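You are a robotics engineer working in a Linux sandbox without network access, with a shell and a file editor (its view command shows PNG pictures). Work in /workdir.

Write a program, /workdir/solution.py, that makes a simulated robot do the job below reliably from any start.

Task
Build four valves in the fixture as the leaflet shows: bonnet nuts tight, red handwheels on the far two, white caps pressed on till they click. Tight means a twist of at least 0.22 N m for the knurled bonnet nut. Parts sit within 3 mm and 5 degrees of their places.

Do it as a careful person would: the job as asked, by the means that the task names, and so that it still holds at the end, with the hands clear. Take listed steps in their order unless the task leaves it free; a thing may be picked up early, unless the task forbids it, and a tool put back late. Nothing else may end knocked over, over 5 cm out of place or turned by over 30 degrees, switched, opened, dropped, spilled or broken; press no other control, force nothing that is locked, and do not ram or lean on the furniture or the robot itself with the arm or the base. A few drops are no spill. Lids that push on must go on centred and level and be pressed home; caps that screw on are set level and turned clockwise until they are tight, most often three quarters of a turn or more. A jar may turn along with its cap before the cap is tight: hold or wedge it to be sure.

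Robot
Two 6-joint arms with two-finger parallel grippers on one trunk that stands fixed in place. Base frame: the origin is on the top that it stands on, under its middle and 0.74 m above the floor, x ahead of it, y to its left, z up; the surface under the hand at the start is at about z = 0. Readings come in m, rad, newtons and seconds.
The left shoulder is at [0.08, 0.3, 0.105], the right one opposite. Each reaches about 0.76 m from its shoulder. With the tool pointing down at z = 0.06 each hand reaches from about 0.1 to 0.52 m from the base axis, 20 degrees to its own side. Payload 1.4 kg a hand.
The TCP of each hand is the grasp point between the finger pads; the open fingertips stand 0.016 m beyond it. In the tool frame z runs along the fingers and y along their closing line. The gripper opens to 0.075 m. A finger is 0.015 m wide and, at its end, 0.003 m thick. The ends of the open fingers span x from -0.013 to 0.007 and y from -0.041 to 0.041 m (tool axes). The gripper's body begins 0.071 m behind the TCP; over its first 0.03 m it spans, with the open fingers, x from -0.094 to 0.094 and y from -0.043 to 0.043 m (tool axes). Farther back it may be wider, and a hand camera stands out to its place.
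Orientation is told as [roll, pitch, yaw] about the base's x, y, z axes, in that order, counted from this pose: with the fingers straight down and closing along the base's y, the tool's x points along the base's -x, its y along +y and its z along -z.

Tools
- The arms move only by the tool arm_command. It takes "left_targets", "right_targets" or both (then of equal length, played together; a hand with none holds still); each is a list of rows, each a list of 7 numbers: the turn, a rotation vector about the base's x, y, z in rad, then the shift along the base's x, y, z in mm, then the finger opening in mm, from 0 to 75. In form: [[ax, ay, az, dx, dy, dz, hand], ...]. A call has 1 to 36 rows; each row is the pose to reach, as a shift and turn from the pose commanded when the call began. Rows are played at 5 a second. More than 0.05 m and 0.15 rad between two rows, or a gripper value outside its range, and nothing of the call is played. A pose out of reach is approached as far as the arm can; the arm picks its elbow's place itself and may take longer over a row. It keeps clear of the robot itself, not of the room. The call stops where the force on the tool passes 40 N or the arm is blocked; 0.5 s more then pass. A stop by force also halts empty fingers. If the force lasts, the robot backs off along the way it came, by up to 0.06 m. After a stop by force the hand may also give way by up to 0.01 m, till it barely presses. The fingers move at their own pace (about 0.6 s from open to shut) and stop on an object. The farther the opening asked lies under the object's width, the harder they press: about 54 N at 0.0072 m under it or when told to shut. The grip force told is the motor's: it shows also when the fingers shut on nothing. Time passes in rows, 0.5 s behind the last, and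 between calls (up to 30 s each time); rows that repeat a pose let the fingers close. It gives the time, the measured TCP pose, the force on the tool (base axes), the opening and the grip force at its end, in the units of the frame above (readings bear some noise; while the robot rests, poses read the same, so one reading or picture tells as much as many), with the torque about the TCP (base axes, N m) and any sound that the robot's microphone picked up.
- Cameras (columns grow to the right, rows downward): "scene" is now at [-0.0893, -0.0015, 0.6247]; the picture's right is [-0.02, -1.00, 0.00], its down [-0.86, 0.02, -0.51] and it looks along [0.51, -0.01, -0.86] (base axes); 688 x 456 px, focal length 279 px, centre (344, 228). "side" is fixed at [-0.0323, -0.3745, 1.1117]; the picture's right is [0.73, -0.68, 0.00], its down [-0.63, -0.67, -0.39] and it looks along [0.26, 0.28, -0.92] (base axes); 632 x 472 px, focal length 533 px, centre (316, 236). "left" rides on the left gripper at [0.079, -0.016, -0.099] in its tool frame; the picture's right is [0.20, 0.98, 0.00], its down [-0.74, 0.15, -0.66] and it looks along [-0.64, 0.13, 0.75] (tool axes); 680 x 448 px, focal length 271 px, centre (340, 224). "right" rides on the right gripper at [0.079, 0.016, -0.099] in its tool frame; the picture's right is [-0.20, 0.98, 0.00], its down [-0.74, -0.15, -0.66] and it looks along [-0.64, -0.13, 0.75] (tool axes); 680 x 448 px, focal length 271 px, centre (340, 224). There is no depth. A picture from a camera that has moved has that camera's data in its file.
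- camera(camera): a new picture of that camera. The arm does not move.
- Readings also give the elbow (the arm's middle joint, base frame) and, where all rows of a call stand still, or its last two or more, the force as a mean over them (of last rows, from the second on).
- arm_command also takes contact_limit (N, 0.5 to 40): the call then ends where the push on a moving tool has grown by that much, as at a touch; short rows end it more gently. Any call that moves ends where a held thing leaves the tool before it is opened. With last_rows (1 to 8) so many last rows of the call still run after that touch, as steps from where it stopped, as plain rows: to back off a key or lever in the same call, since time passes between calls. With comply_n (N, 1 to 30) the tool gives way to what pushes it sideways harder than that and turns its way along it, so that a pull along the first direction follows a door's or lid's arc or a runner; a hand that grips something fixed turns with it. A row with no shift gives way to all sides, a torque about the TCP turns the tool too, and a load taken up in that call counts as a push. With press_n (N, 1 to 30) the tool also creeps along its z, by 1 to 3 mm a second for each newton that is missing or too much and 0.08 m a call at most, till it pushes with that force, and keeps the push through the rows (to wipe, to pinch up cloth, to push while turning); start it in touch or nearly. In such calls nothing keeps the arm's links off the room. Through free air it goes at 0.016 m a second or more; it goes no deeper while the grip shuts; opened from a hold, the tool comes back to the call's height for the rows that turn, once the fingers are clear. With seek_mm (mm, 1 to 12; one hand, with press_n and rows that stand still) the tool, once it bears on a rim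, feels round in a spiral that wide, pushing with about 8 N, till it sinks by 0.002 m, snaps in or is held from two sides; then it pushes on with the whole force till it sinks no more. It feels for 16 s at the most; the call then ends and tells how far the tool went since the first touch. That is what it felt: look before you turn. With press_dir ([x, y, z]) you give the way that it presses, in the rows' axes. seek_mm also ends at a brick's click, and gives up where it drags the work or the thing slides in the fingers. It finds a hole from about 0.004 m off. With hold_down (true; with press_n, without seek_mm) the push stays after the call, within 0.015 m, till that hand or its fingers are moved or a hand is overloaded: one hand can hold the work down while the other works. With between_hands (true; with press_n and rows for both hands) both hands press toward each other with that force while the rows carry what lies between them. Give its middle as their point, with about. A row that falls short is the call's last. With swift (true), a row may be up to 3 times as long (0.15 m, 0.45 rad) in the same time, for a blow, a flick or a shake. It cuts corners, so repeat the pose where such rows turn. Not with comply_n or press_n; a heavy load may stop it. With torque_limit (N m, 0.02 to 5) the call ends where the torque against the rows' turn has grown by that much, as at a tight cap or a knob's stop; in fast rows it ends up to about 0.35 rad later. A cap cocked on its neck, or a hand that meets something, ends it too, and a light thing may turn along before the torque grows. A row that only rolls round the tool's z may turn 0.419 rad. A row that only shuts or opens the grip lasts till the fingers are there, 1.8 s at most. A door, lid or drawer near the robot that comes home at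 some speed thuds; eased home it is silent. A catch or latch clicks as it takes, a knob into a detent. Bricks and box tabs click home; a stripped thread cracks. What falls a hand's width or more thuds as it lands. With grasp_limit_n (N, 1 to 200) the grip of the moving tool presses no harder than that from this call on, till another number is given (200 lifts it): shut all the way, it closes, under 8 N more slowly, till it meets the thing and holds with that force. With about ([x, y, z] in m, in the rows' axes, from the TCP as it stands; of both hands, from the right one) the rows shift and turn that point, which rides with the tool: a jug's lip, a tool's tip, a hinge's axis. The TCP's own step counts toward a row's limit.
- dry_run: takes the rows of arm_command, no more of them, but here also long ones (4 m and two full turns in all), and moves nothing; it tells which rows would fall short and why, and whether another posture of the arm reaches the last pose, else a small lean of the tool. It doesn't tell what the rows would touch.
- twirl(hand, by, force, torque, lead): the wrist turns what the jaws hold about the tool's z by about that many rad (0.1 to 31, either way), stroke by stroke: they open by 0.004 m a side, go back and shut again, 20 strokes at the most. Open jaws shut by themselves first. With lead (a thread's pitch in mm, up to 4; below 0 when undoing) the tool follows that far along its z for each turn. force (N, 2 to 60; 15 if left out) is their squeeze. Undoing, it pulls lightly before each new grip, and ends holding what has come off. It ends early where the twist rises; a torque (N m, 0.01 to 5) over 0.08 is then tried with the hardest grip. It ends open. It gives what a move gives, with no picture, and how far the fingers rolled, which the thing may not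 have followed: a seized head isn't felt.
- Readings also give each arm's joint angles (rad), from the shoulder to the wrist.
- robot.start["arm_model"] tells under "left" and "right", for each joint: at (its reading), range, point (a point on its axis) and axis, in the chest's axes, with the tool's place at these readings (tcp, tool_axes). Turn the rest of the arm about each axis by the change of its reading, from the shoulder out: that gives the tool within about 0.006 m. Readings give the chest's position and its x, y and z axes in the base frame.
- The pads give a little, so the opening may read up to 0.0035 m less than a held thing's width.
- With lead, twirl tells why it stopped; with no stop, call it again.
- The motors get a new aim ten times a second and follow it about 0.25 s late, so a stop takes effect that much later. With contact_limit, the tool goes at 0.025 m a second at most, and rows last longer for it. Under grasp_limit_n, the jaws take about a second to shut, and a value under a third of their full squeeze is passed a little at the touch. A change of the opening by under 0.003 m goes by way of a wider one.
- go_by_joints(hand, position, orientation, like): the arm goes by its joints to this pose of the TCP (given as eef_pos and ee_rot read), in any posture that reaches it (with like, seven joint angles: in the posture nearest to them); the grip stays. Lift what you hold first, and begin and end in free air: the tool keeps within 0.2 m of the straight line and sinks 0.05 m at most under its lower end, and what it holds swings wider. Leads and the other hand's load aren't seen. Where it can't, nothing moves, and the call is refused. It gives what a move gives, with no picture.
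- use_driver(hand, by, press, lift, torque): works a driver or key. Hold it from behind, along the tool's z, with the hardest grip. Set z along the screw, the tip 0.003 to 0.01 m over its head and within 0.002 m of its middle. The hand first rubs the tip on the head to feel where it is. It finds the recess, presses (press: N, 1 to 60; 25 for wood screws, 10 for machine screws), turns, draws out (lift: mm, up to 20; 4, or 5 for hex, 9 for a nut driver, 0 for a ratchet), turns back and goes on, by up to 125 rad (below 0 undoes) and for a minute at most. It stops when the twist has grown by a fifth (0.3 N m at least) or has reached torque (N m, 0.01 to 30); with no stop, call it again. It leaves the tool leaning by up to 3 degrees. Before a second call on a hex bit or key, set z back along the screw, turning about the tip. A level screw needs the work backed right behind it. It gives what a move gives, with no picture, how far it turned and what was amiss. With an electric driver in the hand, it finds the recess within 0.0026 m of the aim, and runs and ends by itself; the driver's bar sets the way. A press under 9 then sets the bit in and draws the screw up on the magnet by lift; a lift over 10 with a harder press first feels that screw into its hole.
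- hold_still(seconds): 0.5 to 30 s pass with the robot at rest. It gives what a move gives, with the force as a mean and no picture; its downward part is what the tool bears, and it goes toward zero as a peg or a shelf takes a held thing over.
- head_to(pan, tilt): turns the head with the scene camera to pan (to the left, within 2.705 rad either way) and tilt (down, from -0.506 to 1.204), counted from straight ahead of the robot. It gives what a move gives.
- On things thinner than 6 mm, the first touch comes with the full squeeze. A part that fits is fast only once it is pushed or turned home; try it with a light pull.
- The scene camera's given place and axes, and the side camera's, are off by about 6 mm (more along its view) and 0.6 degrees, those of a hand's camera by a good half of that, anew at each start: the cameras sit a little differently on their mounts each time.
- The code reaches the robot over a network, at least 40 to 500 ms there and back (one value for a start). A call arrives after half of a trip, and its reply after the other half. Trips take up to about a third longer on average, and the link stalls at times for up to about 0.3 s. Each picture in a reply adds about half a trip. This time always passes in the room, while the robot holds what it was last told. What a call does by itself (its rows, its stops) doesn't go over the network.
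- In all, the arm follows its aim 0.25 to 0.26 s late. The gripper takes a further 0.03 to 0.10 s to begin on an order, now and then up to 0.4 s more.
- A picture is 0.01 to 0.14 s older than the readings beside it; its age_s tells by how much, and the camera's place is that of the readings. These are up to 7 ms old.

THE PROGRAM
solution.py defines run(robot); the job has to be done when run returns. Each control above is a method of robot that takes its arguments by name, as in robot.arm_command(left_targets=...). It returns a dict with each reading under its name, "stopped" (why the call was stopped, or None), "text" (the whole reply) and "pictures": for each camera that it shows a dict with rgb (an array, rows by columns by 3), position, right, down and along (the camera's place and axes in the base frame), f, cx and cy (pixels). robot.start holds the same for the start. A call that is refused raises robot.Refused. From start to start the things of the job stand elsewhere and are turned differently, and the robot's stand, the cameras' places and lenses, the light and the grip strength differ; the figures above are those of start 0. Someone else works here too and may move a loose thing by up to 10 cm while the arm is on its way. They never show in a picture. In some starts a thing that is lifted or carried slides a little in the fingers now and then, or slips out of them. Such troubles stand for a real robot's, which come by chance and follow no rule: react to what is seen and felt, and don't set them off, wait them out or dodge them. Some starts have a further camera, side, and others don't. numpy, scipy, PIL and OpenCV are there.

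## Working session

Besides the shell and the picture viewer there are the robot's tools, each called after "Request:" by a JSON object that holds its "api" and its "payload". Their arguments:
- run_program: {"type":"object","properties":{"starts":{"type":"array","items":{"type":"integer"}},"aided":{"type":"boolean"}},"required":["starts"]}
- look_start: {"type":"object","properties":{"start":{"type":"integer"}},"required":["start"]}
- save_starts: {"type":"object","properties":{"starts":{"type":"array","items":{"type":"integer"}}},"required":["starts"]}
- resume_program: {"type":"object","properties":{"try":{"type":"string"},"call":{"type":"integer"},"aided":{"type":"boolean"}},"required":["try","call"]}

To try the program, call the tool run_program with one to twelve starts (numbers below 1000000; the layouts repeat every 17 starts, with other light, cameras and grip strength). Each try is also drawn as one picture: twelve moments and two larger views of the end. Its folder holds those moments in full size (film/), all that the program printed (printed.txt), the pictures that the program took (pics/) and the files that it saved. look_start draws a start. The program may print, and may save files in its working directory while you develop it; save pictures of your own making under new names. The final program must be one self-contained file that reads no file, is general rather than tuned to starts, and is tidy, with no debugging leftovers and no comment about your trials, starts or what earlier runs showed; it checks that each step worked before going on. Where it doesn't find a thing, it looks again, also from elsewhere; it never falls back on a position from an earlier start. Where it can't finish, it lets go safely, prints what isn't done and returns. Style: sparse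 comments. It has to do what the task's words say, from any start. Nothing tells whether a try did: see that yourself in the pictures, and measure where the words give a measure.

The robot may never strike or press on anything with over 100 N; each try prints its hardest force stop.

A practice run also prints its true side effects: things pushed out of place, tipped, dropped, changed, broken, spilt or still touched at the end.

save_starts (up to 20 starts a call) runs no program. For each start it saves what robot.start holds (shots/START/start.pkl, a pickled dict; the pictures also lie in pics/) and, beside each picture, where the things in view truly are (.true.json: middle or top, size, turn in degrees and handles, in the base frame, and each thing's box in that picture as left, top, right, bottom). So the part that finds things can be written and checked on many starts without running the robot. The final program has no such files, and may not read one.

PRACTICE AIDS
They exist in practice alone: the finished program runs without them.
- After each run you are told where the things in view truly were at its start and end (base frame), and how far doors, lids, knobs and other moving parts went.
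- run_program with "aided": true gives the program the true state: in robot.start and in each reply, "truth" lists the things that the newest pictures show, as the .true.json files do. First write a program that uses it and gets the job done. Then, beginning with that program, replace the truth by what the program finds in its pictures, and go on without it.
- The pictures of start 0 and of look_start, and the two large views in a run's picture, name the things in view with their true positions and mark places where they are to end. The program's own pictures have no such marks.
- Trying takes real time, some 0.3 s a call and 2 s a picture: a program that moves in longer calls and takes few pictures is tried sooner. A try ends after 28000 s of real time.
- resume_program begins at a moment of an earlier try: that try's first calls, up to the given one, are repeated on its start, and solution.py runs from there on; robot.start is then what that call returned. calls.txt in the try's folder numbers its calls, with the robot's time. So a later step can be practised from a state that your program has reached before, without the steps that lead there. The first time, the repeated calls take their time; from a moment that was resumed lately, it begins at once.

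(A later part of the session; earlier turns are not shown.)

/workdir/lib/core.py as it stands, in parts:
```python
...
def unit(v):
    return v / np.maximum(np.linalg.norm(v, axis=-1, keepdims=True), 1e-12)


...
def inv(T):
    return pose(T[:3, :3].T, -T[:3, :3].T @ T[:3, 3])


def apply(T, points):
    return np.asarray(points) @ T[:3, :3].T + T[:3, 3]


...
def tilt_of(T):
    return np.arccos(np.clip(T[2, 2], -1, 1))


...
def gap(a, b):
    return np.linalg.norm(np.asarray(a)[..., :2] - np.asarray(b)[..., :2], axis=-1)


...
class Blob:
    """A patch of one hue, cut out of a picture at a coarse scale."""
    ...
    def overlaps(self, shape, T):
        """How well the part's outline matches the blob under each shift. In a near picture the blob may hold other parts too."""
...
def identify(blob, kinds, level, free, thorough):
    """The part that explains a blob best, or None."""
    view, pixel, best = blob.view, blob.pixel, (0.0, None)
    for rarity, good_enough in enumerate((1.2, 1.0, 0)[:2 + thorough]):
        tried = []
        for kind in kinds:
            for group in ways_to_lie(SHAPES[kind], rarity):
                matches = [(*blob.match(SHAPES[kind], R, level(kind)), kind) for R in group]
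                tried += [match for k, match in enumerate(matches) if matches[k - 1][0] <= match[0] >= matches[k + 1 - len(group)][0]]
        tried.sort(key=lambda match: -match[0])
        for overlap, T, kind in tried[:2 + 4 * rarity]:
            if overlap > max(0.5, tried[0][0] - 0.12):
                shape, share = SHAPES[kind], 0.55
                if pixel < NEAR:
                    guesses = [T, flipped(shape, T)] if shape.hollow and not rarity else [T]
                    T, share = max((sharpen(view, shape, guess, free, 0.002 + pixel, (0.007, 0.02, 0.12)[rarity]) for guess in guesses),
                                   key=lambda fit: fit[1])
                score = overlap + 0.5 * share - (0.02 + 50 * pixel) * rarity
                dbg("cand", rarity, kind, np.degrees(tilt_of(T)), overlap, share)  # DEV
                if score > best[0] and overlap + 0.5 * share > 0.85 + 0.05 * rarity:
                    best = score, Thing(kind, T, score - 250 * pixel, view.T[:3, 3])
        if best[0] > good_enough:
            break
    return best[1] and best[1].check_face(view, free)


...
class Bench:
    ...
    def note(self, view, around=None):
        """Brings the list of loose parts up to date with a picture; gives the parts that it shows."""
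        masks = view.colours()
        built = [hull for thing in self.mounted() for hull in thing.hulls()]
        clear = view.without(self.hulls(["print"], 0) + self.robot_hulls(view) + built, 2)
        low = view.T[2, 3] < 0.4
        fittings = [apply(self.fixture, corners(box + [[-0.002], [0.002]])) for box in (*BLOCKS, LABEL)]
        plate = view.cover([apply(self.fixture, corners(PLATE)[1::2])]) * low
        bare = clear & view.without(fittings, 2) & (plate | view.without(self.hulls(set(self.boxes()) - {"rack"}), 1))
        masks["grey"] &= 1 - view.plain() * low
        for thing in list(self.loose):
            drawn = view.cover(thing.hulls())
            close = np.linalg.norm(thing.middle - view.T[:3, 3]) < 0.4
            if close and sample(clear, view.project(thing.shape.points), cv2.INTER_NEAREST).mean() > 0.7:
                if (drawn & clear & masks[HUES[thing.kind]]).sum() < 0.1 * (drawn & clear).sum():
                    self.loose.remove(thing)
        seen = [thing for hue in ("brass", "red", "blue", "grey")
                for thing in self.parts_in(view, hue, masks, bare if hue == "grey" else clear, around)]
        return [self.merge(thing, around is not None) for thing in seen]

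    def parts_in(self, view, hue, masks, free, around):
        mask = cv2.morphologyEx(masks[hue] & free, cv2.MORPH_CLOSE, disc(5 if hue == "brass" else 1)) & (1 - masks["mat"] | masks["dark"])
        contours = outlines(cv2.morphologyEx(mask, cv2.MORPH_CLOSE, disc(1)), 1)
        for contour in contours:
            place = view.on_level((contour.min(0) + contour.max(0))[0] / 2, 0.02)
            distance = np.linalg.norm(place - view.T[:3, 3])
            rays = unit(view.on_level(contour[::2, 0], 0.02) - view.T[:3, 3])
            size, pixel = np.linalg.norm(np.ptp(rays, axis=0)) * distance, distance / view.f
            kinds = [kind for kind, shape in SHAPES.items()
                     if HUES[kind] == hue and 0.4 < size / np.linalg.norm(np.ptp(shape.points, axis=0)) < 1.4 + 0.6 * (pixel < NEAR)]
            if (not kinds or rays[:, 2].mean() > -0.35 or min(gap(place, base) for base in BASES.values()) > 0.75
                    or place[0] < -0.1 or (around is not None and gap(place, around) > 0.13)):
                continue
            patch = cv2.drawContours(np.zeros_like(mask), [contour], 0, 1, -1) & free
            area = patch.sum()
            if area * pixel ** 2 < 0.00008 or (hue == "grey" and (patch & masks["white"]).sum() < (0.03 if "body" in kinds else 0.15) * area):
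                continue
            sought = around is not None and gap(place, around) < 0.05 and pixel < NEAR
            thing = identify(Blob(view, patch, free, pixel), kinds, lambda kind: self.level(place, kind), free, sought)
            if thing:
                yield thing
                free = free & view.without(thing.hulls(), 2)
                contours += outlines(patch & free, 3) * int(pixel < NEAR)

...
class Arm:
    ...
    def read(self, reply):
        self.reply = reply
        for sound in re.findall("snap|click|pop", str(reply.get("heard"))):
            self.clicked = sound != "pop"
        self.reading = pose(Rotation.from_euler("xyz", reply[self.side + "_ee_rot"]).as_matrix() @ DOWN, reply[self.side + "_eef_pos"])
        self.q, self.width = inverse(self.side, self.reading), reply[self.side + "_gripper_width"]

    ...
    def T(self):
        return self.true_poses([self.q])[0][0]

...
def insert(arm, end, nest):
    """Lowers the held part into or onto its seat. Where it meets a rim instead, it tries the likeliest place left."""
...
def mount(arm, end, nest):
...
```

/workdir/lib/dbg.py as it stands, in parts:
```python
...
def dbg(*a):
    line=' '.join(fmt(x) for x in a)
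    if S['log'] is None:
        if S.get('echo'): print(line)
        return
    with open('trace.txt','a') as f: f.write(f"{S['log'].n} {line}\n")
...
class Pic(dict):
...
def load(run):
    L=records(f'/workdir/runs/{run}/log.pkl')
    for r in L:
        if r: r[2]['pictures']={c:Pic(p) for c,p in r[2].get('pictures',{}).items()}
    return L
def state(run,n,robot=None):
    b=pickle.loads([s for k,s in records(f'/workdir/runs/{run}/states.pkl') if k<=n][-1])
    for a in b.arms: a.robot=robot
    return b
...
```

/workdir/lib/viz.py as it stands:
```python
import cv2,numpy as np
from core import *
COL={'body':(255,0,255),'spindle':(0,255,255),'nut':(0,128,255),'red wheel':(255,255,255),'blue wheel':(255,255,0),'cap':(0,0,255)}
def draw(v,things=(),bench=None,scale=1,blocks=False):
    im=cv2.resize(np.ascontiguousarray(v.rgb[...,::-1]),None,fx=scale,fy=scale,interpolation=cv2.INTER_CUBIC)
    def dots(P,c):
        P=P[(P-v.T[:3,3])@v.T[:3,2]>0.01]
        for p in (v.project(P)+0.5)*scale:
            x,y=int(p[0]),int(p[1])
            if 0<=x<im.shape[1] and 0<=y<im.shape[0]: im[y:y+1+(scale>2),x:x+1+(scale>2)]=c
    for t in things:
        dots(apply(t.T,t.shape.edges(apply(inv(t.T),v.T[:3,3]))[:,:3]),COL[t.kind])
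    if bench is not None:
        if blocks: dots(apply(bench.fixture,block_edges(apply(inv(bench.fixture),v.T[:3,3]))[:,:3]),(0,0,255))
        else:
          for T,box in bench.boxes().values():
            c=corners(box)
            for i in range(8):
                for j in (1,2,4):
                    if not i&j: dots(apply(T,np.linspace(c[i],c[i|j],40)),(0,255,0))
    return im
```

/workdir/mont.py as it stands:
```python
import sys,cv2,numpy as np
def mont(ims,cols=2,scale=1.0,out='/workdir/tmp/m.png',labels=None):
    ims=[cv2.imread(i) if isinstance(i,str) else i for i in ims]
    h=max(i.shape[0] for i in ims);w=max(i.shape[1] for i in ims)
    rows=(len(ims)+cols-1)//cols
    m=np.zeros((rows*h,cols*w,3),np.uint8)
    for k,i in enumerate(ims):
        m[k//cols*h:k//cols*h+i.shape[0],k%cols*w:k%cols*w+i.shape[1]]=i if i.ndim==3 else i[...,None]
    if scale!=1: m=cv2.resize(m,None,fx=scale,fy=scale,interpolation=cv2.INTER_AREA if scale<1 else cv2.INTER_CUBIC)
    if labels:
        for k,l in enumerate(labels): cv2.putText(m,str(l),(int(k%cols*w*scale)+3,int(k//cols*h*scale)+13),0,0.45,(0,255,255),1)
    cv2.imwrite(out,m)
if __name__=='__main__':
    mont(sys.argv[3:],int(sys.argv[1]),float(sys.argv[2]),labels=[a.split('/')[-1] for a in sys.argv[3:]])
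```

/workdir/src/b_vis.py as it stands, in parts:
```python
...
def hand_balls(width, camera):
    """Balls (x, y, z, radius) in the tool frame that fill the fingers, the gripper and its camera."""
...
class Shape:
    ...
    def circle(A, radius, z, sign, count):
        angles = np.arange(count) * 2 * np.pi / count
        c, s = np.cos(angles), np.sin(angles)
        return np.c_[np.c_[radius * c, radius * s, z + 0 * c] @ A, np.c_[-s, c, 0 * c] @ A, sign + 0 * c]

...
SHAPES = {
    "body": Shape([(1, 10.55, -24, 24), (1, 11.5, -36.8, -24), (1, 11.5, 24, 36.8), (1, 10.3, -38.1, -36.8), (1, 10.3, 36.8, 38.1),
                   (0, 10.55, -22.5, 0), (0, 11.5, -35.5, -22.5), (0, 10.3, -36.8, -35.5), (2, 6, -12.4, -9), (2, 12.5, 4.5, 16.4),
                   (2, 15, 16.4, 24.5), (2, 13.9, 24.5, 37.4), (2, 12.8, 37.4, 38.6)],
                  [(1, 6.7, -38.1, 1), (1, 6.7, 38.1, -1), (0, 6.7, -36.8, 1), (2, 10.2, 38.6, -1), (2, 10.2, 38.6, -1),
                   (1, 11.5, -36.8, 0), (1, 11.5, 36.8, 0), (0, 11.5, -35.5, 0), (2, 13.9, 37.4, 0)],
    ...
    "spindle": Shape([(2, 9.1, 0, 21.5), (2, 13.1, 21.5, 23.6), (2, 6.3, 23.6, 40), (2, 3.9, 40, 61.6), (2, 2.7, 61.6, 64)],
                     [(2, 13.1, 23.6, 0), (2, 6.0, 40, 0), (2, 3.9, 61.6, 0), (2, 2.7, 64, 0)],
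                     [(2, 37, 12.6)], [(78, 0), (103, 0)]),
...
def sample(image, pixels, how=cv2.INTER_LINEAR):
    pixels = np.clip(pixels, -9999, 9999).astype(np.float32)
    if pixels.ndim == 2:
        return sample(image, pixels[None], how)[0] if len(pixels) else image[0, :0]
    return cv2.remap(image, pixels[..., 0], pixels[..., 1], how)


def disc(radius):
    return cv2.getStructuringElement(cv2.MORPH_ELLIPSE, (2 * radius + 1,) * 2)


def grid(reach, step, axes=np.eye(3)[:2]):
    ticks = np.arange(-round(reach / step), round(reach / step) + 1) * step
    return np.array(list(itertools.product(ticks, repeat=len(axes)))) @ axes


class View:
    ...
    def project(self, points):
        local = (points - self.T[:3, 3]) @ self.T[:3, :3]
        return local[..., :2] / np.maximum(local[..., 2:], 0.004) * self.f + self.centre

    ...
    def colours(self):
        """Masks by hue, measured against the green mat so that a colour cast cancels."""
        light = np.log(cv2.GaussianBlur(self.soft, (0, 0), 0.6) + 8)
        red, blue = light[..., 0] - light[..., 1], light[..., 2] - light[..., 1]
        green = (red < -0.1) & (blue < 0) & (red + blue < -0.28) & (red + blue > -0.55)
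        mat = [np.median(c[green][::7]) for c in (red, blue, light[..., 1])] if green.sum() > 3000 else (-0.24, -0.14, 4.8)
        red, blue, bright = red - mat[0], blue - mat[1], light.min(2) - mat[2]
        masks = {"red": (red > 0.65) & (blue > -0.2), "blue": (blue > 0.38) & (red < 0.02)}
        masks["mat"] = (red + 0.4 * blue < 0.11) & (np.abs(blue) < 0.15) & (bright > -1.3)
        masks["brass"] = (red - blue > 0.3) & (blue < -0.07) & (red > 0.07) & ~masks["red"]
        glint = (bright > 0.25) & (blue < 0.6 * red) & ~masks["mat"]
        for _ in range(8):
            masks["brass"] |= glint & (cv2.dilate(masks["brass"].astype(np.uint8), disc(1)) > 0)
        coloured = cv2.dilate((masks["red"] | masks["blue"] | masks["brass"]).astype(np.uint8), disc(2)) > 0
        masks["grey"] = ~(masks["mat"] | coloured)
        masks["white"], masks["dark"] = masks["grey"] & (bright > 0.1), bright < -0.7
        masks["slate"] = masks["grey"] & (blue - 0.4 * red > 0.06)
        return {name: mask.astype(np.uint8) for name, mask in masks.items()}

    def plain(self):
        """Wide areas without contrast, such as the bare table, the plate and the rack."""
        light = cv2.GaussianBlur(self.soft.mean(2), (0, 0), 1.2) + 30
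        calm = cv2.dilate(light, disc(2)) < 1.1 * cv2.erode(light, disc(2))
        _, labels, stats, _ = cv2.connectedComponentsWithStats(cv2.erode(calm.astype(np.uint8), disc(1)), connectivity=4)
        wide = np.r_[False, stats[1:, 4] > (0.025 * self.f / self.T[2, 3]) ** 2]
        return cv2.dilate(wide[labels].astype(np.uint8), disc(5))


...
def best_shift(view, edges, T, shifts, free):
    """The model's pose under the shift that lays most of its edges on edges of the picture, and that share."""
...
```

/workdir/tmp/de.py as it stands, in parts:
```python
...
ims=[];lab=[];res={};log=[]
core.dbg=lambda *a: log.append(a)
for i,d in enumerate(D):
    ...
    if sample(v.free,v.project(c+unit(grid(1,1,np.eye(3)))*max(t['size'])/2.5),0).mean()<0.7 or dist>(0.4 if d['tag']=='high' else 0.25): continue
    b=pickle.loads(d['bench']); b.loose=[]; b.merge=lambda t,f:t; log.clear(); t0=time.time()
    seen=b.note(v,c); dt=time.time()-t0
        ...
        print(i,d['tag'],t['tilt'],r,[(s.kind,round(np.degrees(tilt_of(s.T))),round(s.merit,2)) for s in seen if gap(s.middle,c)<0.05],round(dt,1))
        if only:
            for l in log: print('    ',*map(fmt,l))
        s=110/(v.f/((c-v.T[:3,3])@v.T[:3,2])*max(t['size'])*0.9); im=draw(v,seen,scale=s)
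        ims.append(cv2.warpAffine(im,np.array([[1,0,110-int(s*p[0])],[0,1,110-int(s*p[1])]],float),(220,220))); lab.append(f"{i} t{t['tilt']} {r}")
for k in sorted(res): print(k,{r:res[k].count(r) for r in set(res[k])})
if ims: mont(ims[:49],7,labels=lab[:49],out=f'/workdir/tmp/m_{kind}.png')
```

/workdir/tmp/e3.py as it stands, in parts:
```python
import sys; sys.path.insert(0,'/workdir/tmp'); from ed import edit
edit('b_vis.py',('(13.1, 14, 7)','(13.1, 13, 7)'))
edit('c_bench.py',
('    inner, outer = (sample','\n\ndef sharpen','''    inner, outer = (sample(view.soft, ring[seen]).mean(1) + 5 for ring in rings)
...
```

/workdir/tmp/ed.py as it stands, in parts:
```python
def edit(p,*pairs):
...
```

View /workdir/tmp/m.png

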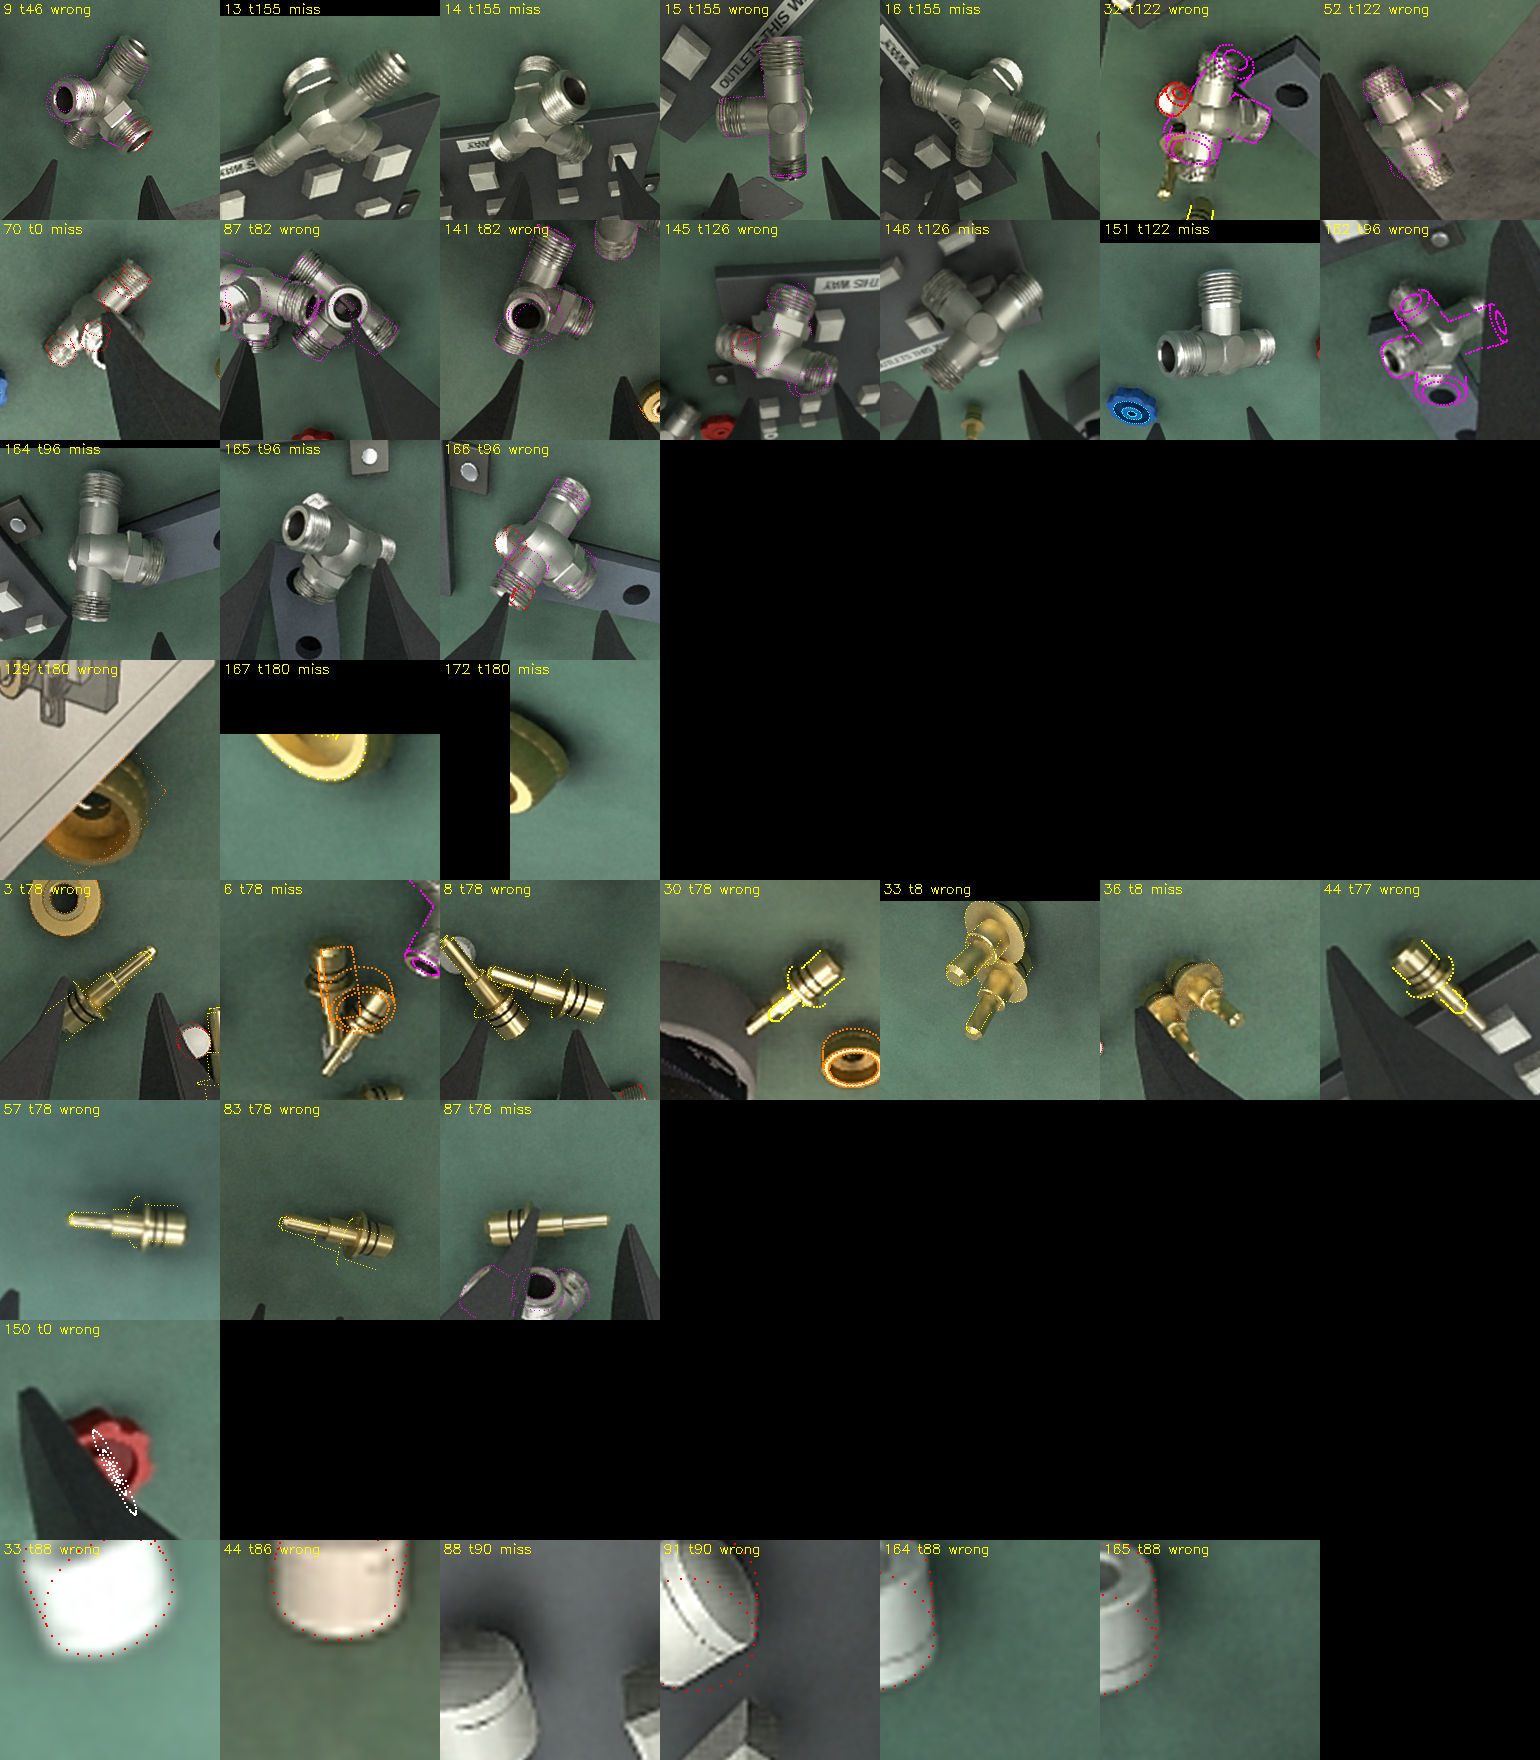

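```bash
cd /workdir; python3 - <<'E'
s=open('tmp/de.py').read()
s=s.replace("core.dbg=lambda","blobs=[]; _i=Blob.__init__\ndef init(s,v,m,f,p): blobs.append((m,f)); _i(s,v,m,f,p)\nBlob.__init__=init\ncore.dbg=lambda")
s=s.replace("log.clear();","log.clear(); blobs.clear();")
s=s.replace("for k in sorted(res)","""        if only:
            im=v.rgb[...,::-1].copy()
            for j,(m,f) in enumerate(blobs): im[m>0,j%3]=255
            if blobs: im[blobs[0][1]==0]//=4
            im=cv2.resize(im,None,fx=s,fy=s); ims.append(cv2.warpAffine(im,np.array([[1,0,110-int(s*p[0])],[0,1,110-int(s*p[1])]],float),(220,220))); lab.append('')
for k in sorted(res)""").replace("mont(ims[:49],7","mont(ims[:49],6 if only else 7")
open('tmp/de.py','w').write(s)
E
python3 tmp/de.py body 9 141 151 70 14 16 146 164 165 > tmp/o1.txt & python3 tmp/de.py spindle 57 83 30 > tmp/o2.txt; wait; grep -v "cand 2\|cap\|wheel" tmp/o1.txt | head -70; head -30 tmp/o2.txt; python3 -c "
import cv2,numpy as np,os
cv2.imwrite('tmp/m.png',np.vstack([cv2.imread(f'tmp/m_{n}.png') for n in ('body','spindle')]))"
```

```text
     cand 0 nut 0.02 0.57 0.42
     cand 0 spindle 0.11 0.51 0.37
     cand 1 spindle 103.87 0.86 0.87
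     cand 0 body 0.35 0.66 0.31
     cand 0 body 0.27 0.63 0.35
     cand 1 body 122.41 0.72 0.39
     cand 1 body 122.32 0.72 0.48
     cand 1 body 44.62 0.71 0.38
     cand 1 body 81.24 0.67 0.43
     cand 1 body 82.12 0.66 0.31
     cand 1 body 46.46 0.64 0.62
14 hover 155 miss [] 8.0
16 hover 155 miss [] 6.8
     cand 1 body 121.82 0.59 0.40
     cand 1 body 82.02 0.54 0.30
     cand 1 body 122.21 0.53 0.43
     cand 1 body 45.98 0.53 0.42
     cand 1 body 122.06 0.52 0.34
     cand 1 body 81.35 0.52 0.34
     cand 0 nut 0.19 0.90 0.87
141 hover 82 wrong [('body', 0, np.float64(0.78))] 8.1
     cand 0 nut 0.12 0.93 0.95
     cand 1 nut 90.33 0.55 0.47
     cand 1 spindle 102.64 0.52 0.43
     cand 1 nut 89.82 0.52 0.46
     cand 1 spindle 78.21 0.52 0.47
     cand 1 nut 89.69 0.51 0.53
     cand 0 body 0.42 0.75 0.42
     cand 1 body 80.85 0.71 0.59
     cand 1 body 121.90 0.65 0.29
     cand 1 body 121.98 0.63 0.35
     cand 1 body 45.98 0.63 0.31
     cand 1 body 81.61 0.62 0.22
     cand 1 body 122.34 0.61 0.25
     cand 0 body 0.09 0.78 0.45
     cand 0 body 0.03 0.72 0.40
     cand 1 body 122.19 0.77 0.60
     cand 1 body 46.57 0.76 0.35
     cand 1 body 46.64 0.75 0.42
     cand 1 body 80.00 0.75 0.32
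     cand 1 body 121.22 0.74 0.51
     cand 1 body 82.11 0.74 0.31
146 hover 126 miss [] 6.1
     cand 1 body 121.49 0.52 0.35
     cand 1 body 121.07 0.51 0.54
     cand 1 body 122.02 0.54 0.39
     cand 1 body 121.84 0.53 0.42
151 hover 122 miss [] 6.4
164 hover 96 miss [] 0.8
     cand 0 body 0.08 0.52 0.28
     cand 0 body 0.14 0.51 0.28
     cand 1 body 81.87 0.60 0.35
     cand 1 body 121.11 0.58 0.28
     cand 1 body 121.76 0.55 0.36
     cand 1 body 81.32 0.54 0.32
     cand 1 body 121.78 0.54 0.33
     cand 1 body 123.14 0.54 0.34
165 hover 96 miss [] 7.2
     cand 0 body 0.12 0.60 0.37
     cand 0 body 0.16 0.58 0.28
     cand 1 body 122.12 0.62 0.38
     cand 1 body 82.25 0.60 0.37
     cand 1 body 81.00 0.58 0.44
     cand 1 body 122.29 0.58 0.33
     cand 1 body 81.32 0.57 0.37
     cand 1 body 121.03 0.56 0.33
('high', 0) {'miss': 1}
('hover', 46) {'wrong': 1}
('hover', 82) {'wrong': 1}
('hover', 96) {'miss': 2}
30 high 78 wrong [('spindle', 102, np.float64(0.73))] 0.4
     cand 0 nut 179.86 0.91 0.91
     cand 0 nut 0.03 0.53 0.45
     cand 1 spindle 77.84 0.76 0.61
     cand 1 spindle 102.38 0.75 0.73
     cand 1 spindle 78.24 0.65 0.53
57 high 78 wrong [('spindle', 103, np.float64(0.77))] 1.1
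     cand 0 spindle 0.01 0.52 0.47
     cand 0 nut 0.01 0.50 0.54
     cand 1 spindle 103.09 0.84 0.49
     cand 1 spindle 78.36 0.83 0.49
     cand 0 body 0.17 0.74 0.26
     cand 0 body 0.11 0.74 0.34
     cand 1 body 46.84 0.81 0.63
     cand 1 body 121.50 0.77 0.41
     cand 1 body 122.56 0.77 0.30
     cand 1 body 83.59 0.77 0.41
     cand 1 body 122.20 0.76 0.39
     cand 1 body 79.58 0.76 0.27
83 hover 78 wrong [('spindle', 103, np.float64(0.9))] 0.4
     cand 0 nut 0.01 0.60 0.39
     cand 0 spindle 0.07 0.52 0.46
     cand 1 spindle 103.32 0.85 0.57
     cand 1 spindle 78.00 0.84 0.56
('high', 78) {'wrong': 2}
('hover', 78) {'wrong': 1}
```

View /workdir/tmp/m.png

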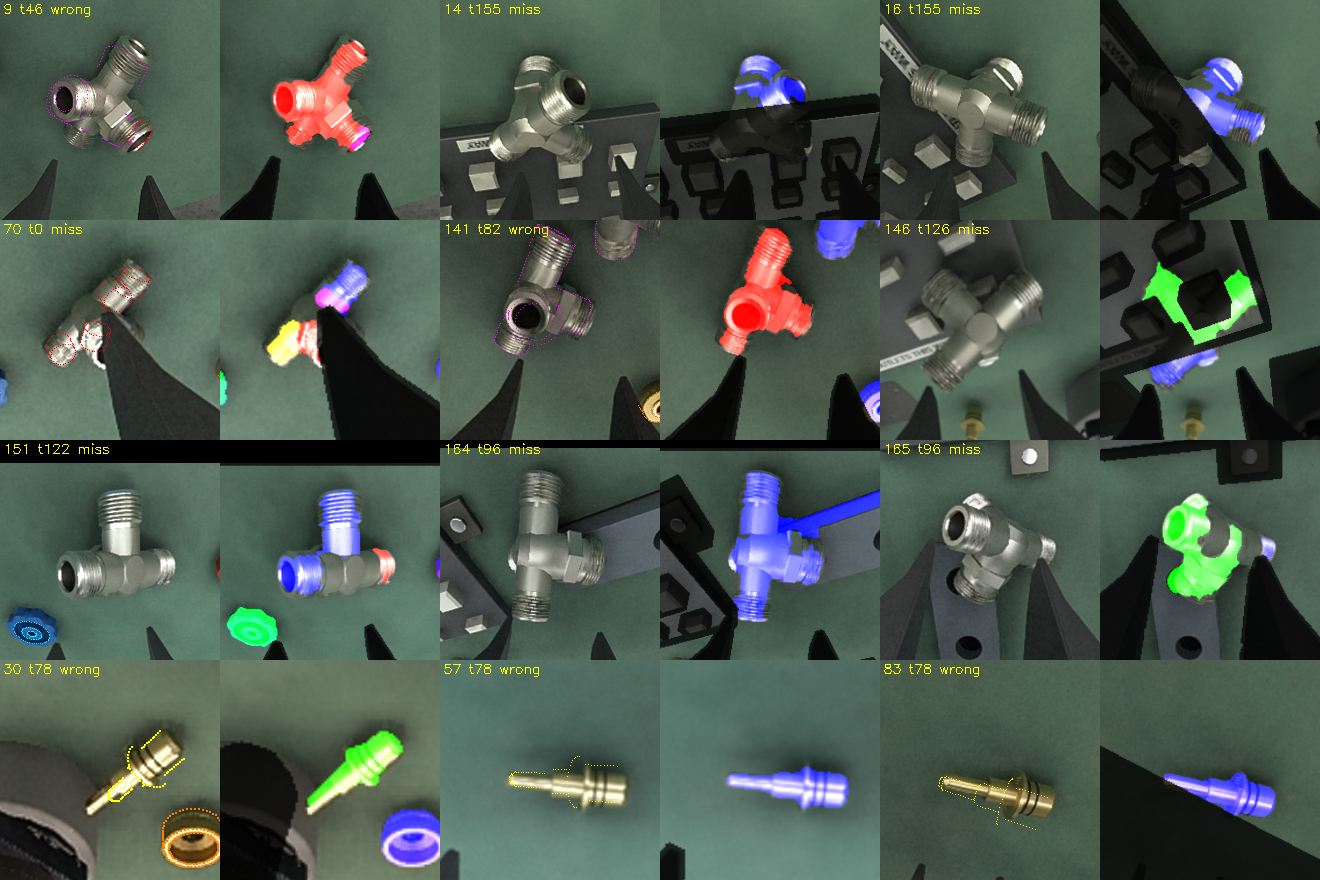

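```bash
cd /workdir; cat > tmp/e4.py <<'E'
import sys; sys.path.insert(0,'/workdir/tmp'); from ed import edit
edit('b_vis.py',
('''        masks["slate"] = masks["grey"] & (blue - 0.4 * red > 0.06)
''','''        masks["slate"] = masks["grey"] & (blue - 0.4 * red > 0.06)
        masks["pale"], mirrored = masks["grey"].copy(), (red + 0.4 * blue > 0.055) & ~coloured
        for _ in range(int(1 / self.T[2, 3])):
            masks["pale"] |= mirrored & (cv2.dilate(masks["pale"].astype(np.uint8), disc(1)) > 0)
'''),
('    def plain(self):','    def plain(self, mask):'),
('"""Wide areas without','"""Wide areas of a mask without'),
('cv2.erode(calm.astype(np.uint8), disc(1))','cv2.erode(mask & calm, disc(1))'),
('''[(2, 13.1, 23.6, 0), (2, 6.0, 40, 0), (2, 3.9, 61.6, 0), (2, 2.7, 64, 0)],''','''[(2, 13.1, 23.6, 0), (2, 6.0, 40, 0), (2, 3.9, 61.6, 0), (2, 2.7, 64, 0)],'''))
edit('c_bench.py',
('''masks["grey"] &= 1 - view.plain() * low''','''masks["grey"] = masks["pale"] & (1 - view.plain(masks["grey"]) * low)'''),
('''& (1 - masks["mat"] | masks["dark"])''','''& (1 - masks["mat"] | masks["dark"] | masks["pale"])'''),
('''                dbg("cand", rarity, kind, np.degrees(tilt_of(T)), overlap, share)  # DEV
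''','''                dbg("cand", rarity, kind, np.degrees(tilt_of(T)), overlap, share, blob.overlaps(shape, T)[len(blob.mask) // 2, len(blob.mask.T) // 2], best_shift(view, shape.edges, T, np.zeros((1, 3)), free)[1], T)  # DEV
'''))
E
python3 tmp/e4.py; python3 build.py; cat > tmp/df.py <<'E'
# features of candidates
import os; os.environ['OPENBLAS_NUM_THREADS']='1'
import sys,glob; sys.path[:0]=['/workdir/lib','/workdir']
from dbg import *
import core
from core import *
log=[]; core.dbg=lambda *a: log.append(a)
idf=core.identify; core.identify=lambda b,k,l,f,t: idf(b,k,l,f,False)
out=[]
for kind in sys.argv[1:]:
  D=pickle.load(open(f'/workdir/tmp/drops_{kind}.pkl','rb'))
  for i,d in enumerate(D):
    t=d['truth']
    if not t or t['centre'][2]<-0.01: continue
    v=View(Pic(d['pic'])); v.T=d['T']; c=np.array(t['centre'])
    v.free=np.unpackbits(d['free'])[:np.prod(d['shape'])].reshape(d['shape'])
    dist=np.linalg.norm(c-v.T[:3,3])
    if sample(v.free,v.project(c+unit(grid(1,1,np.eye(3)))*max(t['size'])/2.5),0).mean()<0.7 or dist>(0.4 if d['tag']=='high' else 0.25): continue
    b=pickle.loads(d['bench']); b.loose=[]; log.clear(); b.note(v,c)
    out.append((kind,i,d['tag'],t['tilt'],[(l[2]==d['kind'] and (abs(l[3]-t['tilt'])<12 or (SHAPES[l[2]].hollow and abs(180-l[3]-t['tilt'])<12)),*l[1:-1]) for l in log if gap(apply(l[-1],SHAPES[l[2]].middle),c)<0.028]))
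pickle.dump(out,open(f'/workdir/tmp/feat_{sys.argv[1]}.pkl','wb'))
E
python3 tmp/df.py body & python3 tmp/df.py spindle cap nut; wait; cat > tmp/dg.py <<'E'
import pickle,numpy as np,itertools
F=pickle.load(open('/workdir/tmp/feat_body.pkl','rb'))+pickle.load(open('/workdir/tmp/feat_spindle.pkl','rb'))
for kind in ('body','spindle','cap','nut'):
    R=[f for f in F if f[0]==kind and any(c[0] for c in f[4])]
    print(kind,len(R),'without right candidate',[(f[1],f[3]) for f in F if f[0]==kind and f not in R])
    good=np.array([max((c[4:] for c in f[4] if c[0]),key=sum) for f in R]); bad=np.array([max((c[4:] for c in f[4] if not c[0] and c[2]==kind),key=sum) for f in R if any(not c[0] and c[2]==kind for c in f[4])])
    print(' good',np.percentile(good,[3,15,50],axis=0).round(2).tolist(),'\n bad',np.percentile(bad,[50,85,97],axis=0).round(2).tolist())
    for w in ((1,.5,0,0),(1,1,0,0),(0,1,1,0),(0,.5,1,0),(0,0,1,1),(0,0,1,2),(0,.5,1,1),(1,0,0,2),(0,0,0,1)):
        print('  ',w,[f[1] for f in R if not max((c for c in f[4] if c[2]!='cap' or kind=='cap'),key=lambda c:np.dot(w,c[4:])-0.05*c[1])[0]])
E
python3 tmp/dg.py
```

```text
body 137 without right candidate [(13, 155), (14, 155), (15, 155), (16, 155), (70, 0), (101, 0), (162, 96), (164, 96), (165, 96), (166, 96)]
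 good [[0.71, 0.53, 0.7, 0.41], [0.78, 0.57, 0.8, 0.45], [0.83, 0.67, 0.86, 0.52]] 
 bad [[0.77, 0.4, 0.74, 0.28], [0.8, 0.46, 0.79, 0.37], [0.83, 0.51, 0.82, 0.41]]
   (1, 0.5, 0, 0) [78, 145]
   (1, 1, 0, 0) [78, 145]
   (0, 1, 1, 0) [78, 145]
   (0, 0.5, 1, 0) [78, 145]
   (0, 0, 1, 1) [78]
   (0, 0, 1, 2) [78, 104]
   (0, 0.5, 1, 1) [78]
   (1, 0, 0, 2) [104]
   (0, 0, 0, 1) [78, 104]
spindle 78 without right candidate [(36, 8), (87, 78)]
 good [[0.64, 0.49, 0.68, 0.39], [0.75, 0.56, 0.73, 0.43], [0.8, 0.7, 0.82, 0.47]] 
 bad [[0.75, 0.56, 0.69, 0.41], [0.8, 0.64, 0.76, 0.47], [0.83, 0.72, 0.8, 0.51]]
   (1, 0.5, 0, 0) [3, 8, 30, 44, 57, 83]
   (1, 1, 0, 0) [3, 6, 30, 44, 50, 57, 83, 88]
   (0, 1, 1, 0) [25, 30, 54]
   (0, 0.5, 1, 0) [25, 30, 54]
   (0, 0, 1, 1) [5, 13, 54, 58, 85, 97]
   (0, 0, 1, 2) [5, 13, 30, 54, 58, 85, 97]
   (0, 0.5, 1, 1) [30, 54, 58, 85]
   (1, 0, 0, 2) [5, 8, 13, 21, 30, 40, 52, 54, 57, 58, 83, 85, 88, 97]
   (0, 0, 0, 1) [1, 5, 6, 13, 19, 21, 26, 30, 40, 52, 54, 57, 58, 60, 83, 84, 85, 88, 96, 97]
cap 69 without right candidate [(1, 86), (88, 90)]
 good [[0.69, 0.64, 0.63, 0.51], [0.76, 0.73, 0.71, 0.62], [0.83, 0.89, 0.81, 0.7]] 
 bad [[0.83, 0.58, 0.79, 0.58], [0.86, 0.66, 0.83, 0.66], [0.89, 0.75, 0.87, 0.74]]
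   (1, 0.5, 0, 0) [32, 33, 51, 91]
   (1, 1, 0, 0) [32, 51, 91]
   (0, 1, 1, 0) [32, 91]
   (0, 0.5, 1, 0) [32, 33, 74, 91]
   (0, 0, 1, 1) [2, 32, 33, 34, 35, 44, 48, 49, 51, 91, 114, 152, 153, 154, 161]
   (0, 0, 1, 2) [2, 32, 33, 34, 44, 48, 51, 91, 114, 152, 153, 154, 161]
   (0, 0.5, 1, 1) [32, 33, 34, 44, 48, 51, 91, 114, 152]
   (1, 0, 0, 2) [2, 32, 33, 34, 35, 44, 48, 51, 91, 114, 117, 152, 153, 154, 161]
   (0, 0, 0, 1) [2, 3, 32, 33, 34, 35, 44, 45, 48, 51, 91, 114, 117, 152, 153, 154, 161, 162]
nut 96 without right candidate [(167, 180), (172, 180)]
 good [[0.85, 0.56, 0.84, 0.52], [0.91, 0.7, 0.91, 0.63], [0.93, 0.78, 0.94, 0.71]] 
 bad [[0.78, 0.47, 0.73, 0.35], [0.87, 0.54, 0.83, 0.51], [0.9, 0.61, 0.89, 0.63]]
   (1, 0.5, 0, 0) []
   (1, 1, 0, 0) []
   (0, 1, 1, 0) [142]
   (0, 0.5, 1, 0) [142]
   (0, 0, 1, 1) []
   (0, 0, 1, 2) []
   (0, 0.5, 1, 1) []
   (1, 0, 0, 2) []
   (0, 0, 0, 1) []
```

```bash
cd /workdir; ls runs/016_start0 runs/016_start0/film | head -40; cat > tmp/gv.py <<'E'
import sys,glob; sys.path[:0]=['/workdir/lib','/workdir']
from dbg import *
from viz import *
from mont import mont
ims=[]
for run in ('015_start1','015_start2'):
    L=load(run); b=state(run,100)
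    for n in range(0,22):
        if L[n][0] in('camera','start') and 'scene' in L[n][2]['pictures']:
            v=View(L[n][2]['pictures']['scene']); k=max(j for j in range(n+1) if 'left_eef_pos' in L[j][2])
            for a in b.arms:
                a.read(L[k][2]); T=inv(a.base)@a.T; B=hand_balls(a.width,a.mount[:,3]); P=apply(T,B[:,:3]); c=v.project(apply(T,[0,0,-0.08]))
                if 40<c[0]<650 and 40<c[1]<420:
                    im=cv2.resize(np.clip(v.rgb[...,::-1].astype(float)**0.6*10,0,255).astype(np.uint8),None,fx=2.5,fy=2.5,interpolation=cv2.INTER_CUBIC)
                    for p,r in zip(P[-13:],B[-13:,3]): cv2.circle(im,tuple((v.project(p)*2.5).astype(int)),int(2.5*r*v.f/((p-v.T[:3,3])@v.T[:3,2])),(0,0,255),1)
                    ims.append(cv2.warpAffine(im,np.array([[1,0,250-2.5*c[0]],[0,1,250-2.5*c[1]]]),(500,500)))
mont(ims[:6],3); print(len(ims))
E
python3 tmp/gv.py
```

```text
8ls: cannot access 'runs/016_start0': No such file or directory
ls: cannot access 'runs/016_start0/film': No such file or directory
```

View /workdir/tmp/m.png

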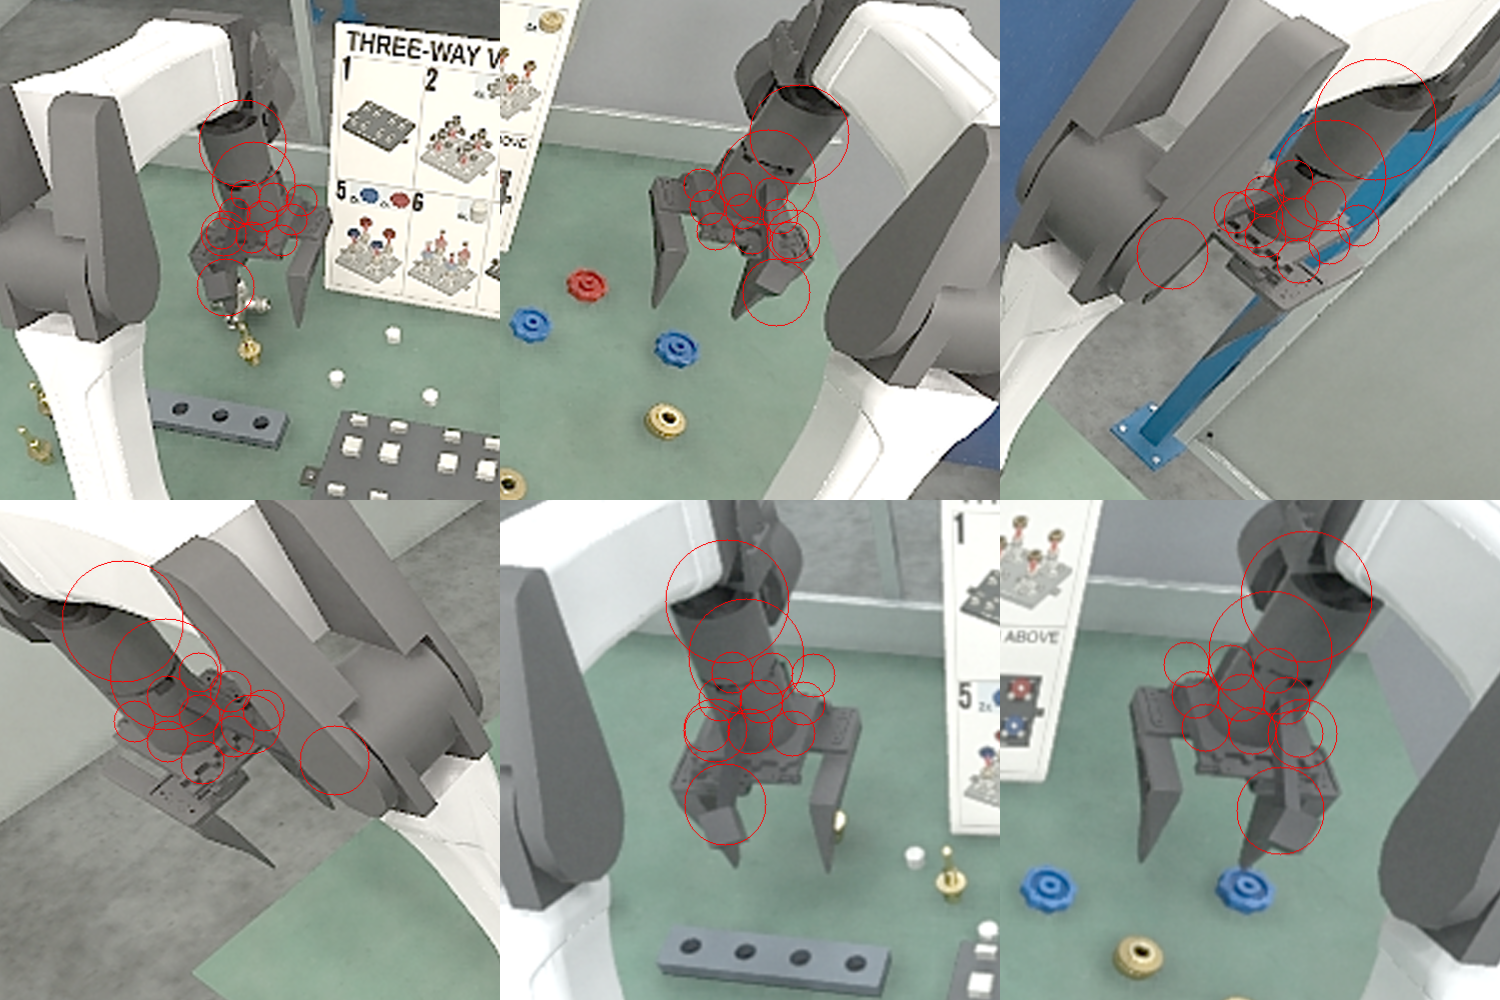

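```bash
cd /workdir; cat tmp/tr.sh; awk '$1>=380 && $1<=425' runs/015_start9/trace.txt | cut -c1-150; cat tmp/n1.py
```

```text
#!/bin/bash
# tr.sh run a b
awk -v a=$2 -v b=$3 '$1>=a && $1<=b' /workdir/runs/$1/trace.txt | grep -v '>> dry_run \[.All' | cut -c1-${4:-220}
380 sink 18.27 [-1.60 0.03 2.00] [3.7 1.0 5.3]
381 sink 18.07 [-1.4 -0.2 5.0] [0.5 0.8 5.1]
381 sunk [-0.1 1.2 10.1]
385 aligned 4 [-1.00 -0.25 0.00] [-0.9 -0.2 12.1]
386 sink 17.88 [-0.8 -0.2 5.9] [-2.0 0.7 4.8]
387 sink 17.88 [-0.6 -0.1 8.1] [1.3 0.5 6.5]
387 sunk [-0.2 -0.4 9.9]
390 aligned 5 [-1.25 0.25 0.00] [-0.8 0.1 13.4]
391 sink 18.08 [-0.3 -0.9 4.2] [1.2 -1.0 3.6]
392 sink 17.98 [-0.2 -1.1 7.4] [1.9 0.3 7.0]
392 sunk [0.4 0.7 10.0]
393 aligned 6 [-1.50 0.25 0.00] [-1.0 0.2 14.3]
394 sink 18.17 [0.0 -0.5 3.3] [1.0 0.3 3.2]
395 sink 18.07 [0.1 -0.7 7.3] [1.3 0.3 6.5]
395 sunk [0.7 1.0 10.1]
400 aligned 7 [-1.50 0.25 0.00] [-2.7 0.4 12.2]
401 sink 18.27 [-0.7 -0.3 4.6] [1.1 0.2 4.5]
402 sink 18.17 [-0.6 -0.4 6.5] [1.7 0.7 6.1]
402 sunk [-0.7 1.7 10.2]
404 aligned 8 [-1.50 0.00 0.00] [-1.8 0.1 13.4]
405 sink 18.37 [-1.17 -0.70 3.20] [3.8 2.3 4.6]
406 sink 18.17 [-1.2 -0.5 6.0] [1.4 0.5 6.2]
406 sunk [-0.8 0.9 10.2]
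411 aligned 9 [1.25 -0.75 0.00] [2.4 -0.6 12.7]
412 sink 18.48 [-1.4 -0.3 3.2] [2.1 0.4 3.8]
413 sink 18.38 [-1.4 -0.5 5.4] [1.1 1.6 5.7]
413 sunk [2.9 -0.6 10.4]
414 aligned 10 [1.25 -0.75 0.00] [1.8 -1.1 13.0]
415 sink 18.18 [-1.14 -0.34 1.93] [-0.20 -0.70 2.80]
416 sink 18.18 [-1.2 -0.1 4.8] [0.4 -0.4 3.8]
416 sunk [3.1 -0.2 10.2]
419 aligned 11 [1.00 -1.00 0.00] [1.2 -1.4 12.9]
420 sink 18.18 [-0.2 0.1 4.9] [2.7 1.5 4.4]
421 sink 17.98 [0.0 -0.1 7.5] [2.8 0.2 7.6]
421 sunk [1.8 -0.6 10.0]
424 aligned 12 [-1.50 -0.50 0.00] [-2.0 -0.3 13.0]
425 sink 18.17 [-1.1 -1.3 3.5] [1.70 0.50 3.10]
import sys,re,glob; sys.path[:0]=['/workdir/lib','/workdir']
from dbg import *
from core import *
def vec(s): return [np.array([float(x) for x in m.split()]) for m in re.findall(r'\[([^\]]*)\]',s)]
kind=sys.argv[1]
for f in sorted(glob.glob(f'/workdir/runs/{sys.argv[2]}_*/trace.txt')):
    snaps={n:(T,th) for n,tag,T,th in records(f.replace('trace.txt','snaps.pkl')) if tag=='hold'}
    cur=None;out=[]
    for l in open(f):
        if re.match(r'(\d+) (FETCH|FASTEN)',l):
            cur=dict(a=[],s=[],n=int(l.split()[0])) if 'FETCH' in l and kind in l else None
            if cur: out.append(cur)
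        if not cur: continue
        w=l.split()
        if w[1]=='held': cur['z']=float(l.split(']')[1].split()[0])
        if w[1]=='hold' and 'ray' not in cur:
            T,th=snaps[int(w[0])]; cur['ray']=unit(th[0][1][:3,3]+[0,0,.012]-T[:3,3])
        if w[1]=='mounted' and 'm' not in cur: cur['m']=vec(l)[0]
        if w[1]=='aligned': cur['a'].append(vec(l)[1])
        if w[1]=='sunk': cur['s'].append(vec(l)[0])
    for c in out:
        if not c['s']: continue
        u=unit(c['ray']*[1,1,0]); v=np.cross(UP,u); s=np.array(c['s']); a=np.array(c['a']); bad=s[:,2]>5
        print(f.split('/')[3][4:],c['n'],'hops',len(s),'heldz %.1f'%c['z'],'tan %.2f'%(gap(c['ray'],(0,0))/-c['ray'][2]),'block %.1f'%np.median(s[bad,2]) if bad.any() else 'block  - ',
          'final z %.1f al %.1f %.1f  sunk %.1f %.1f'%(s[-1,2],a[-1]@u,a[-1]@v,s[-1]@u,s[-1]@v) if not bad[-1] else 'FAIL', ' guide %.1f %.1f'%(c['m']@u,c['m']@v), ' first %.1f %.1f -> %.1f %.1f'%(a[0]@u,a[0]@v,s[0]@u,s[0]@v))
```

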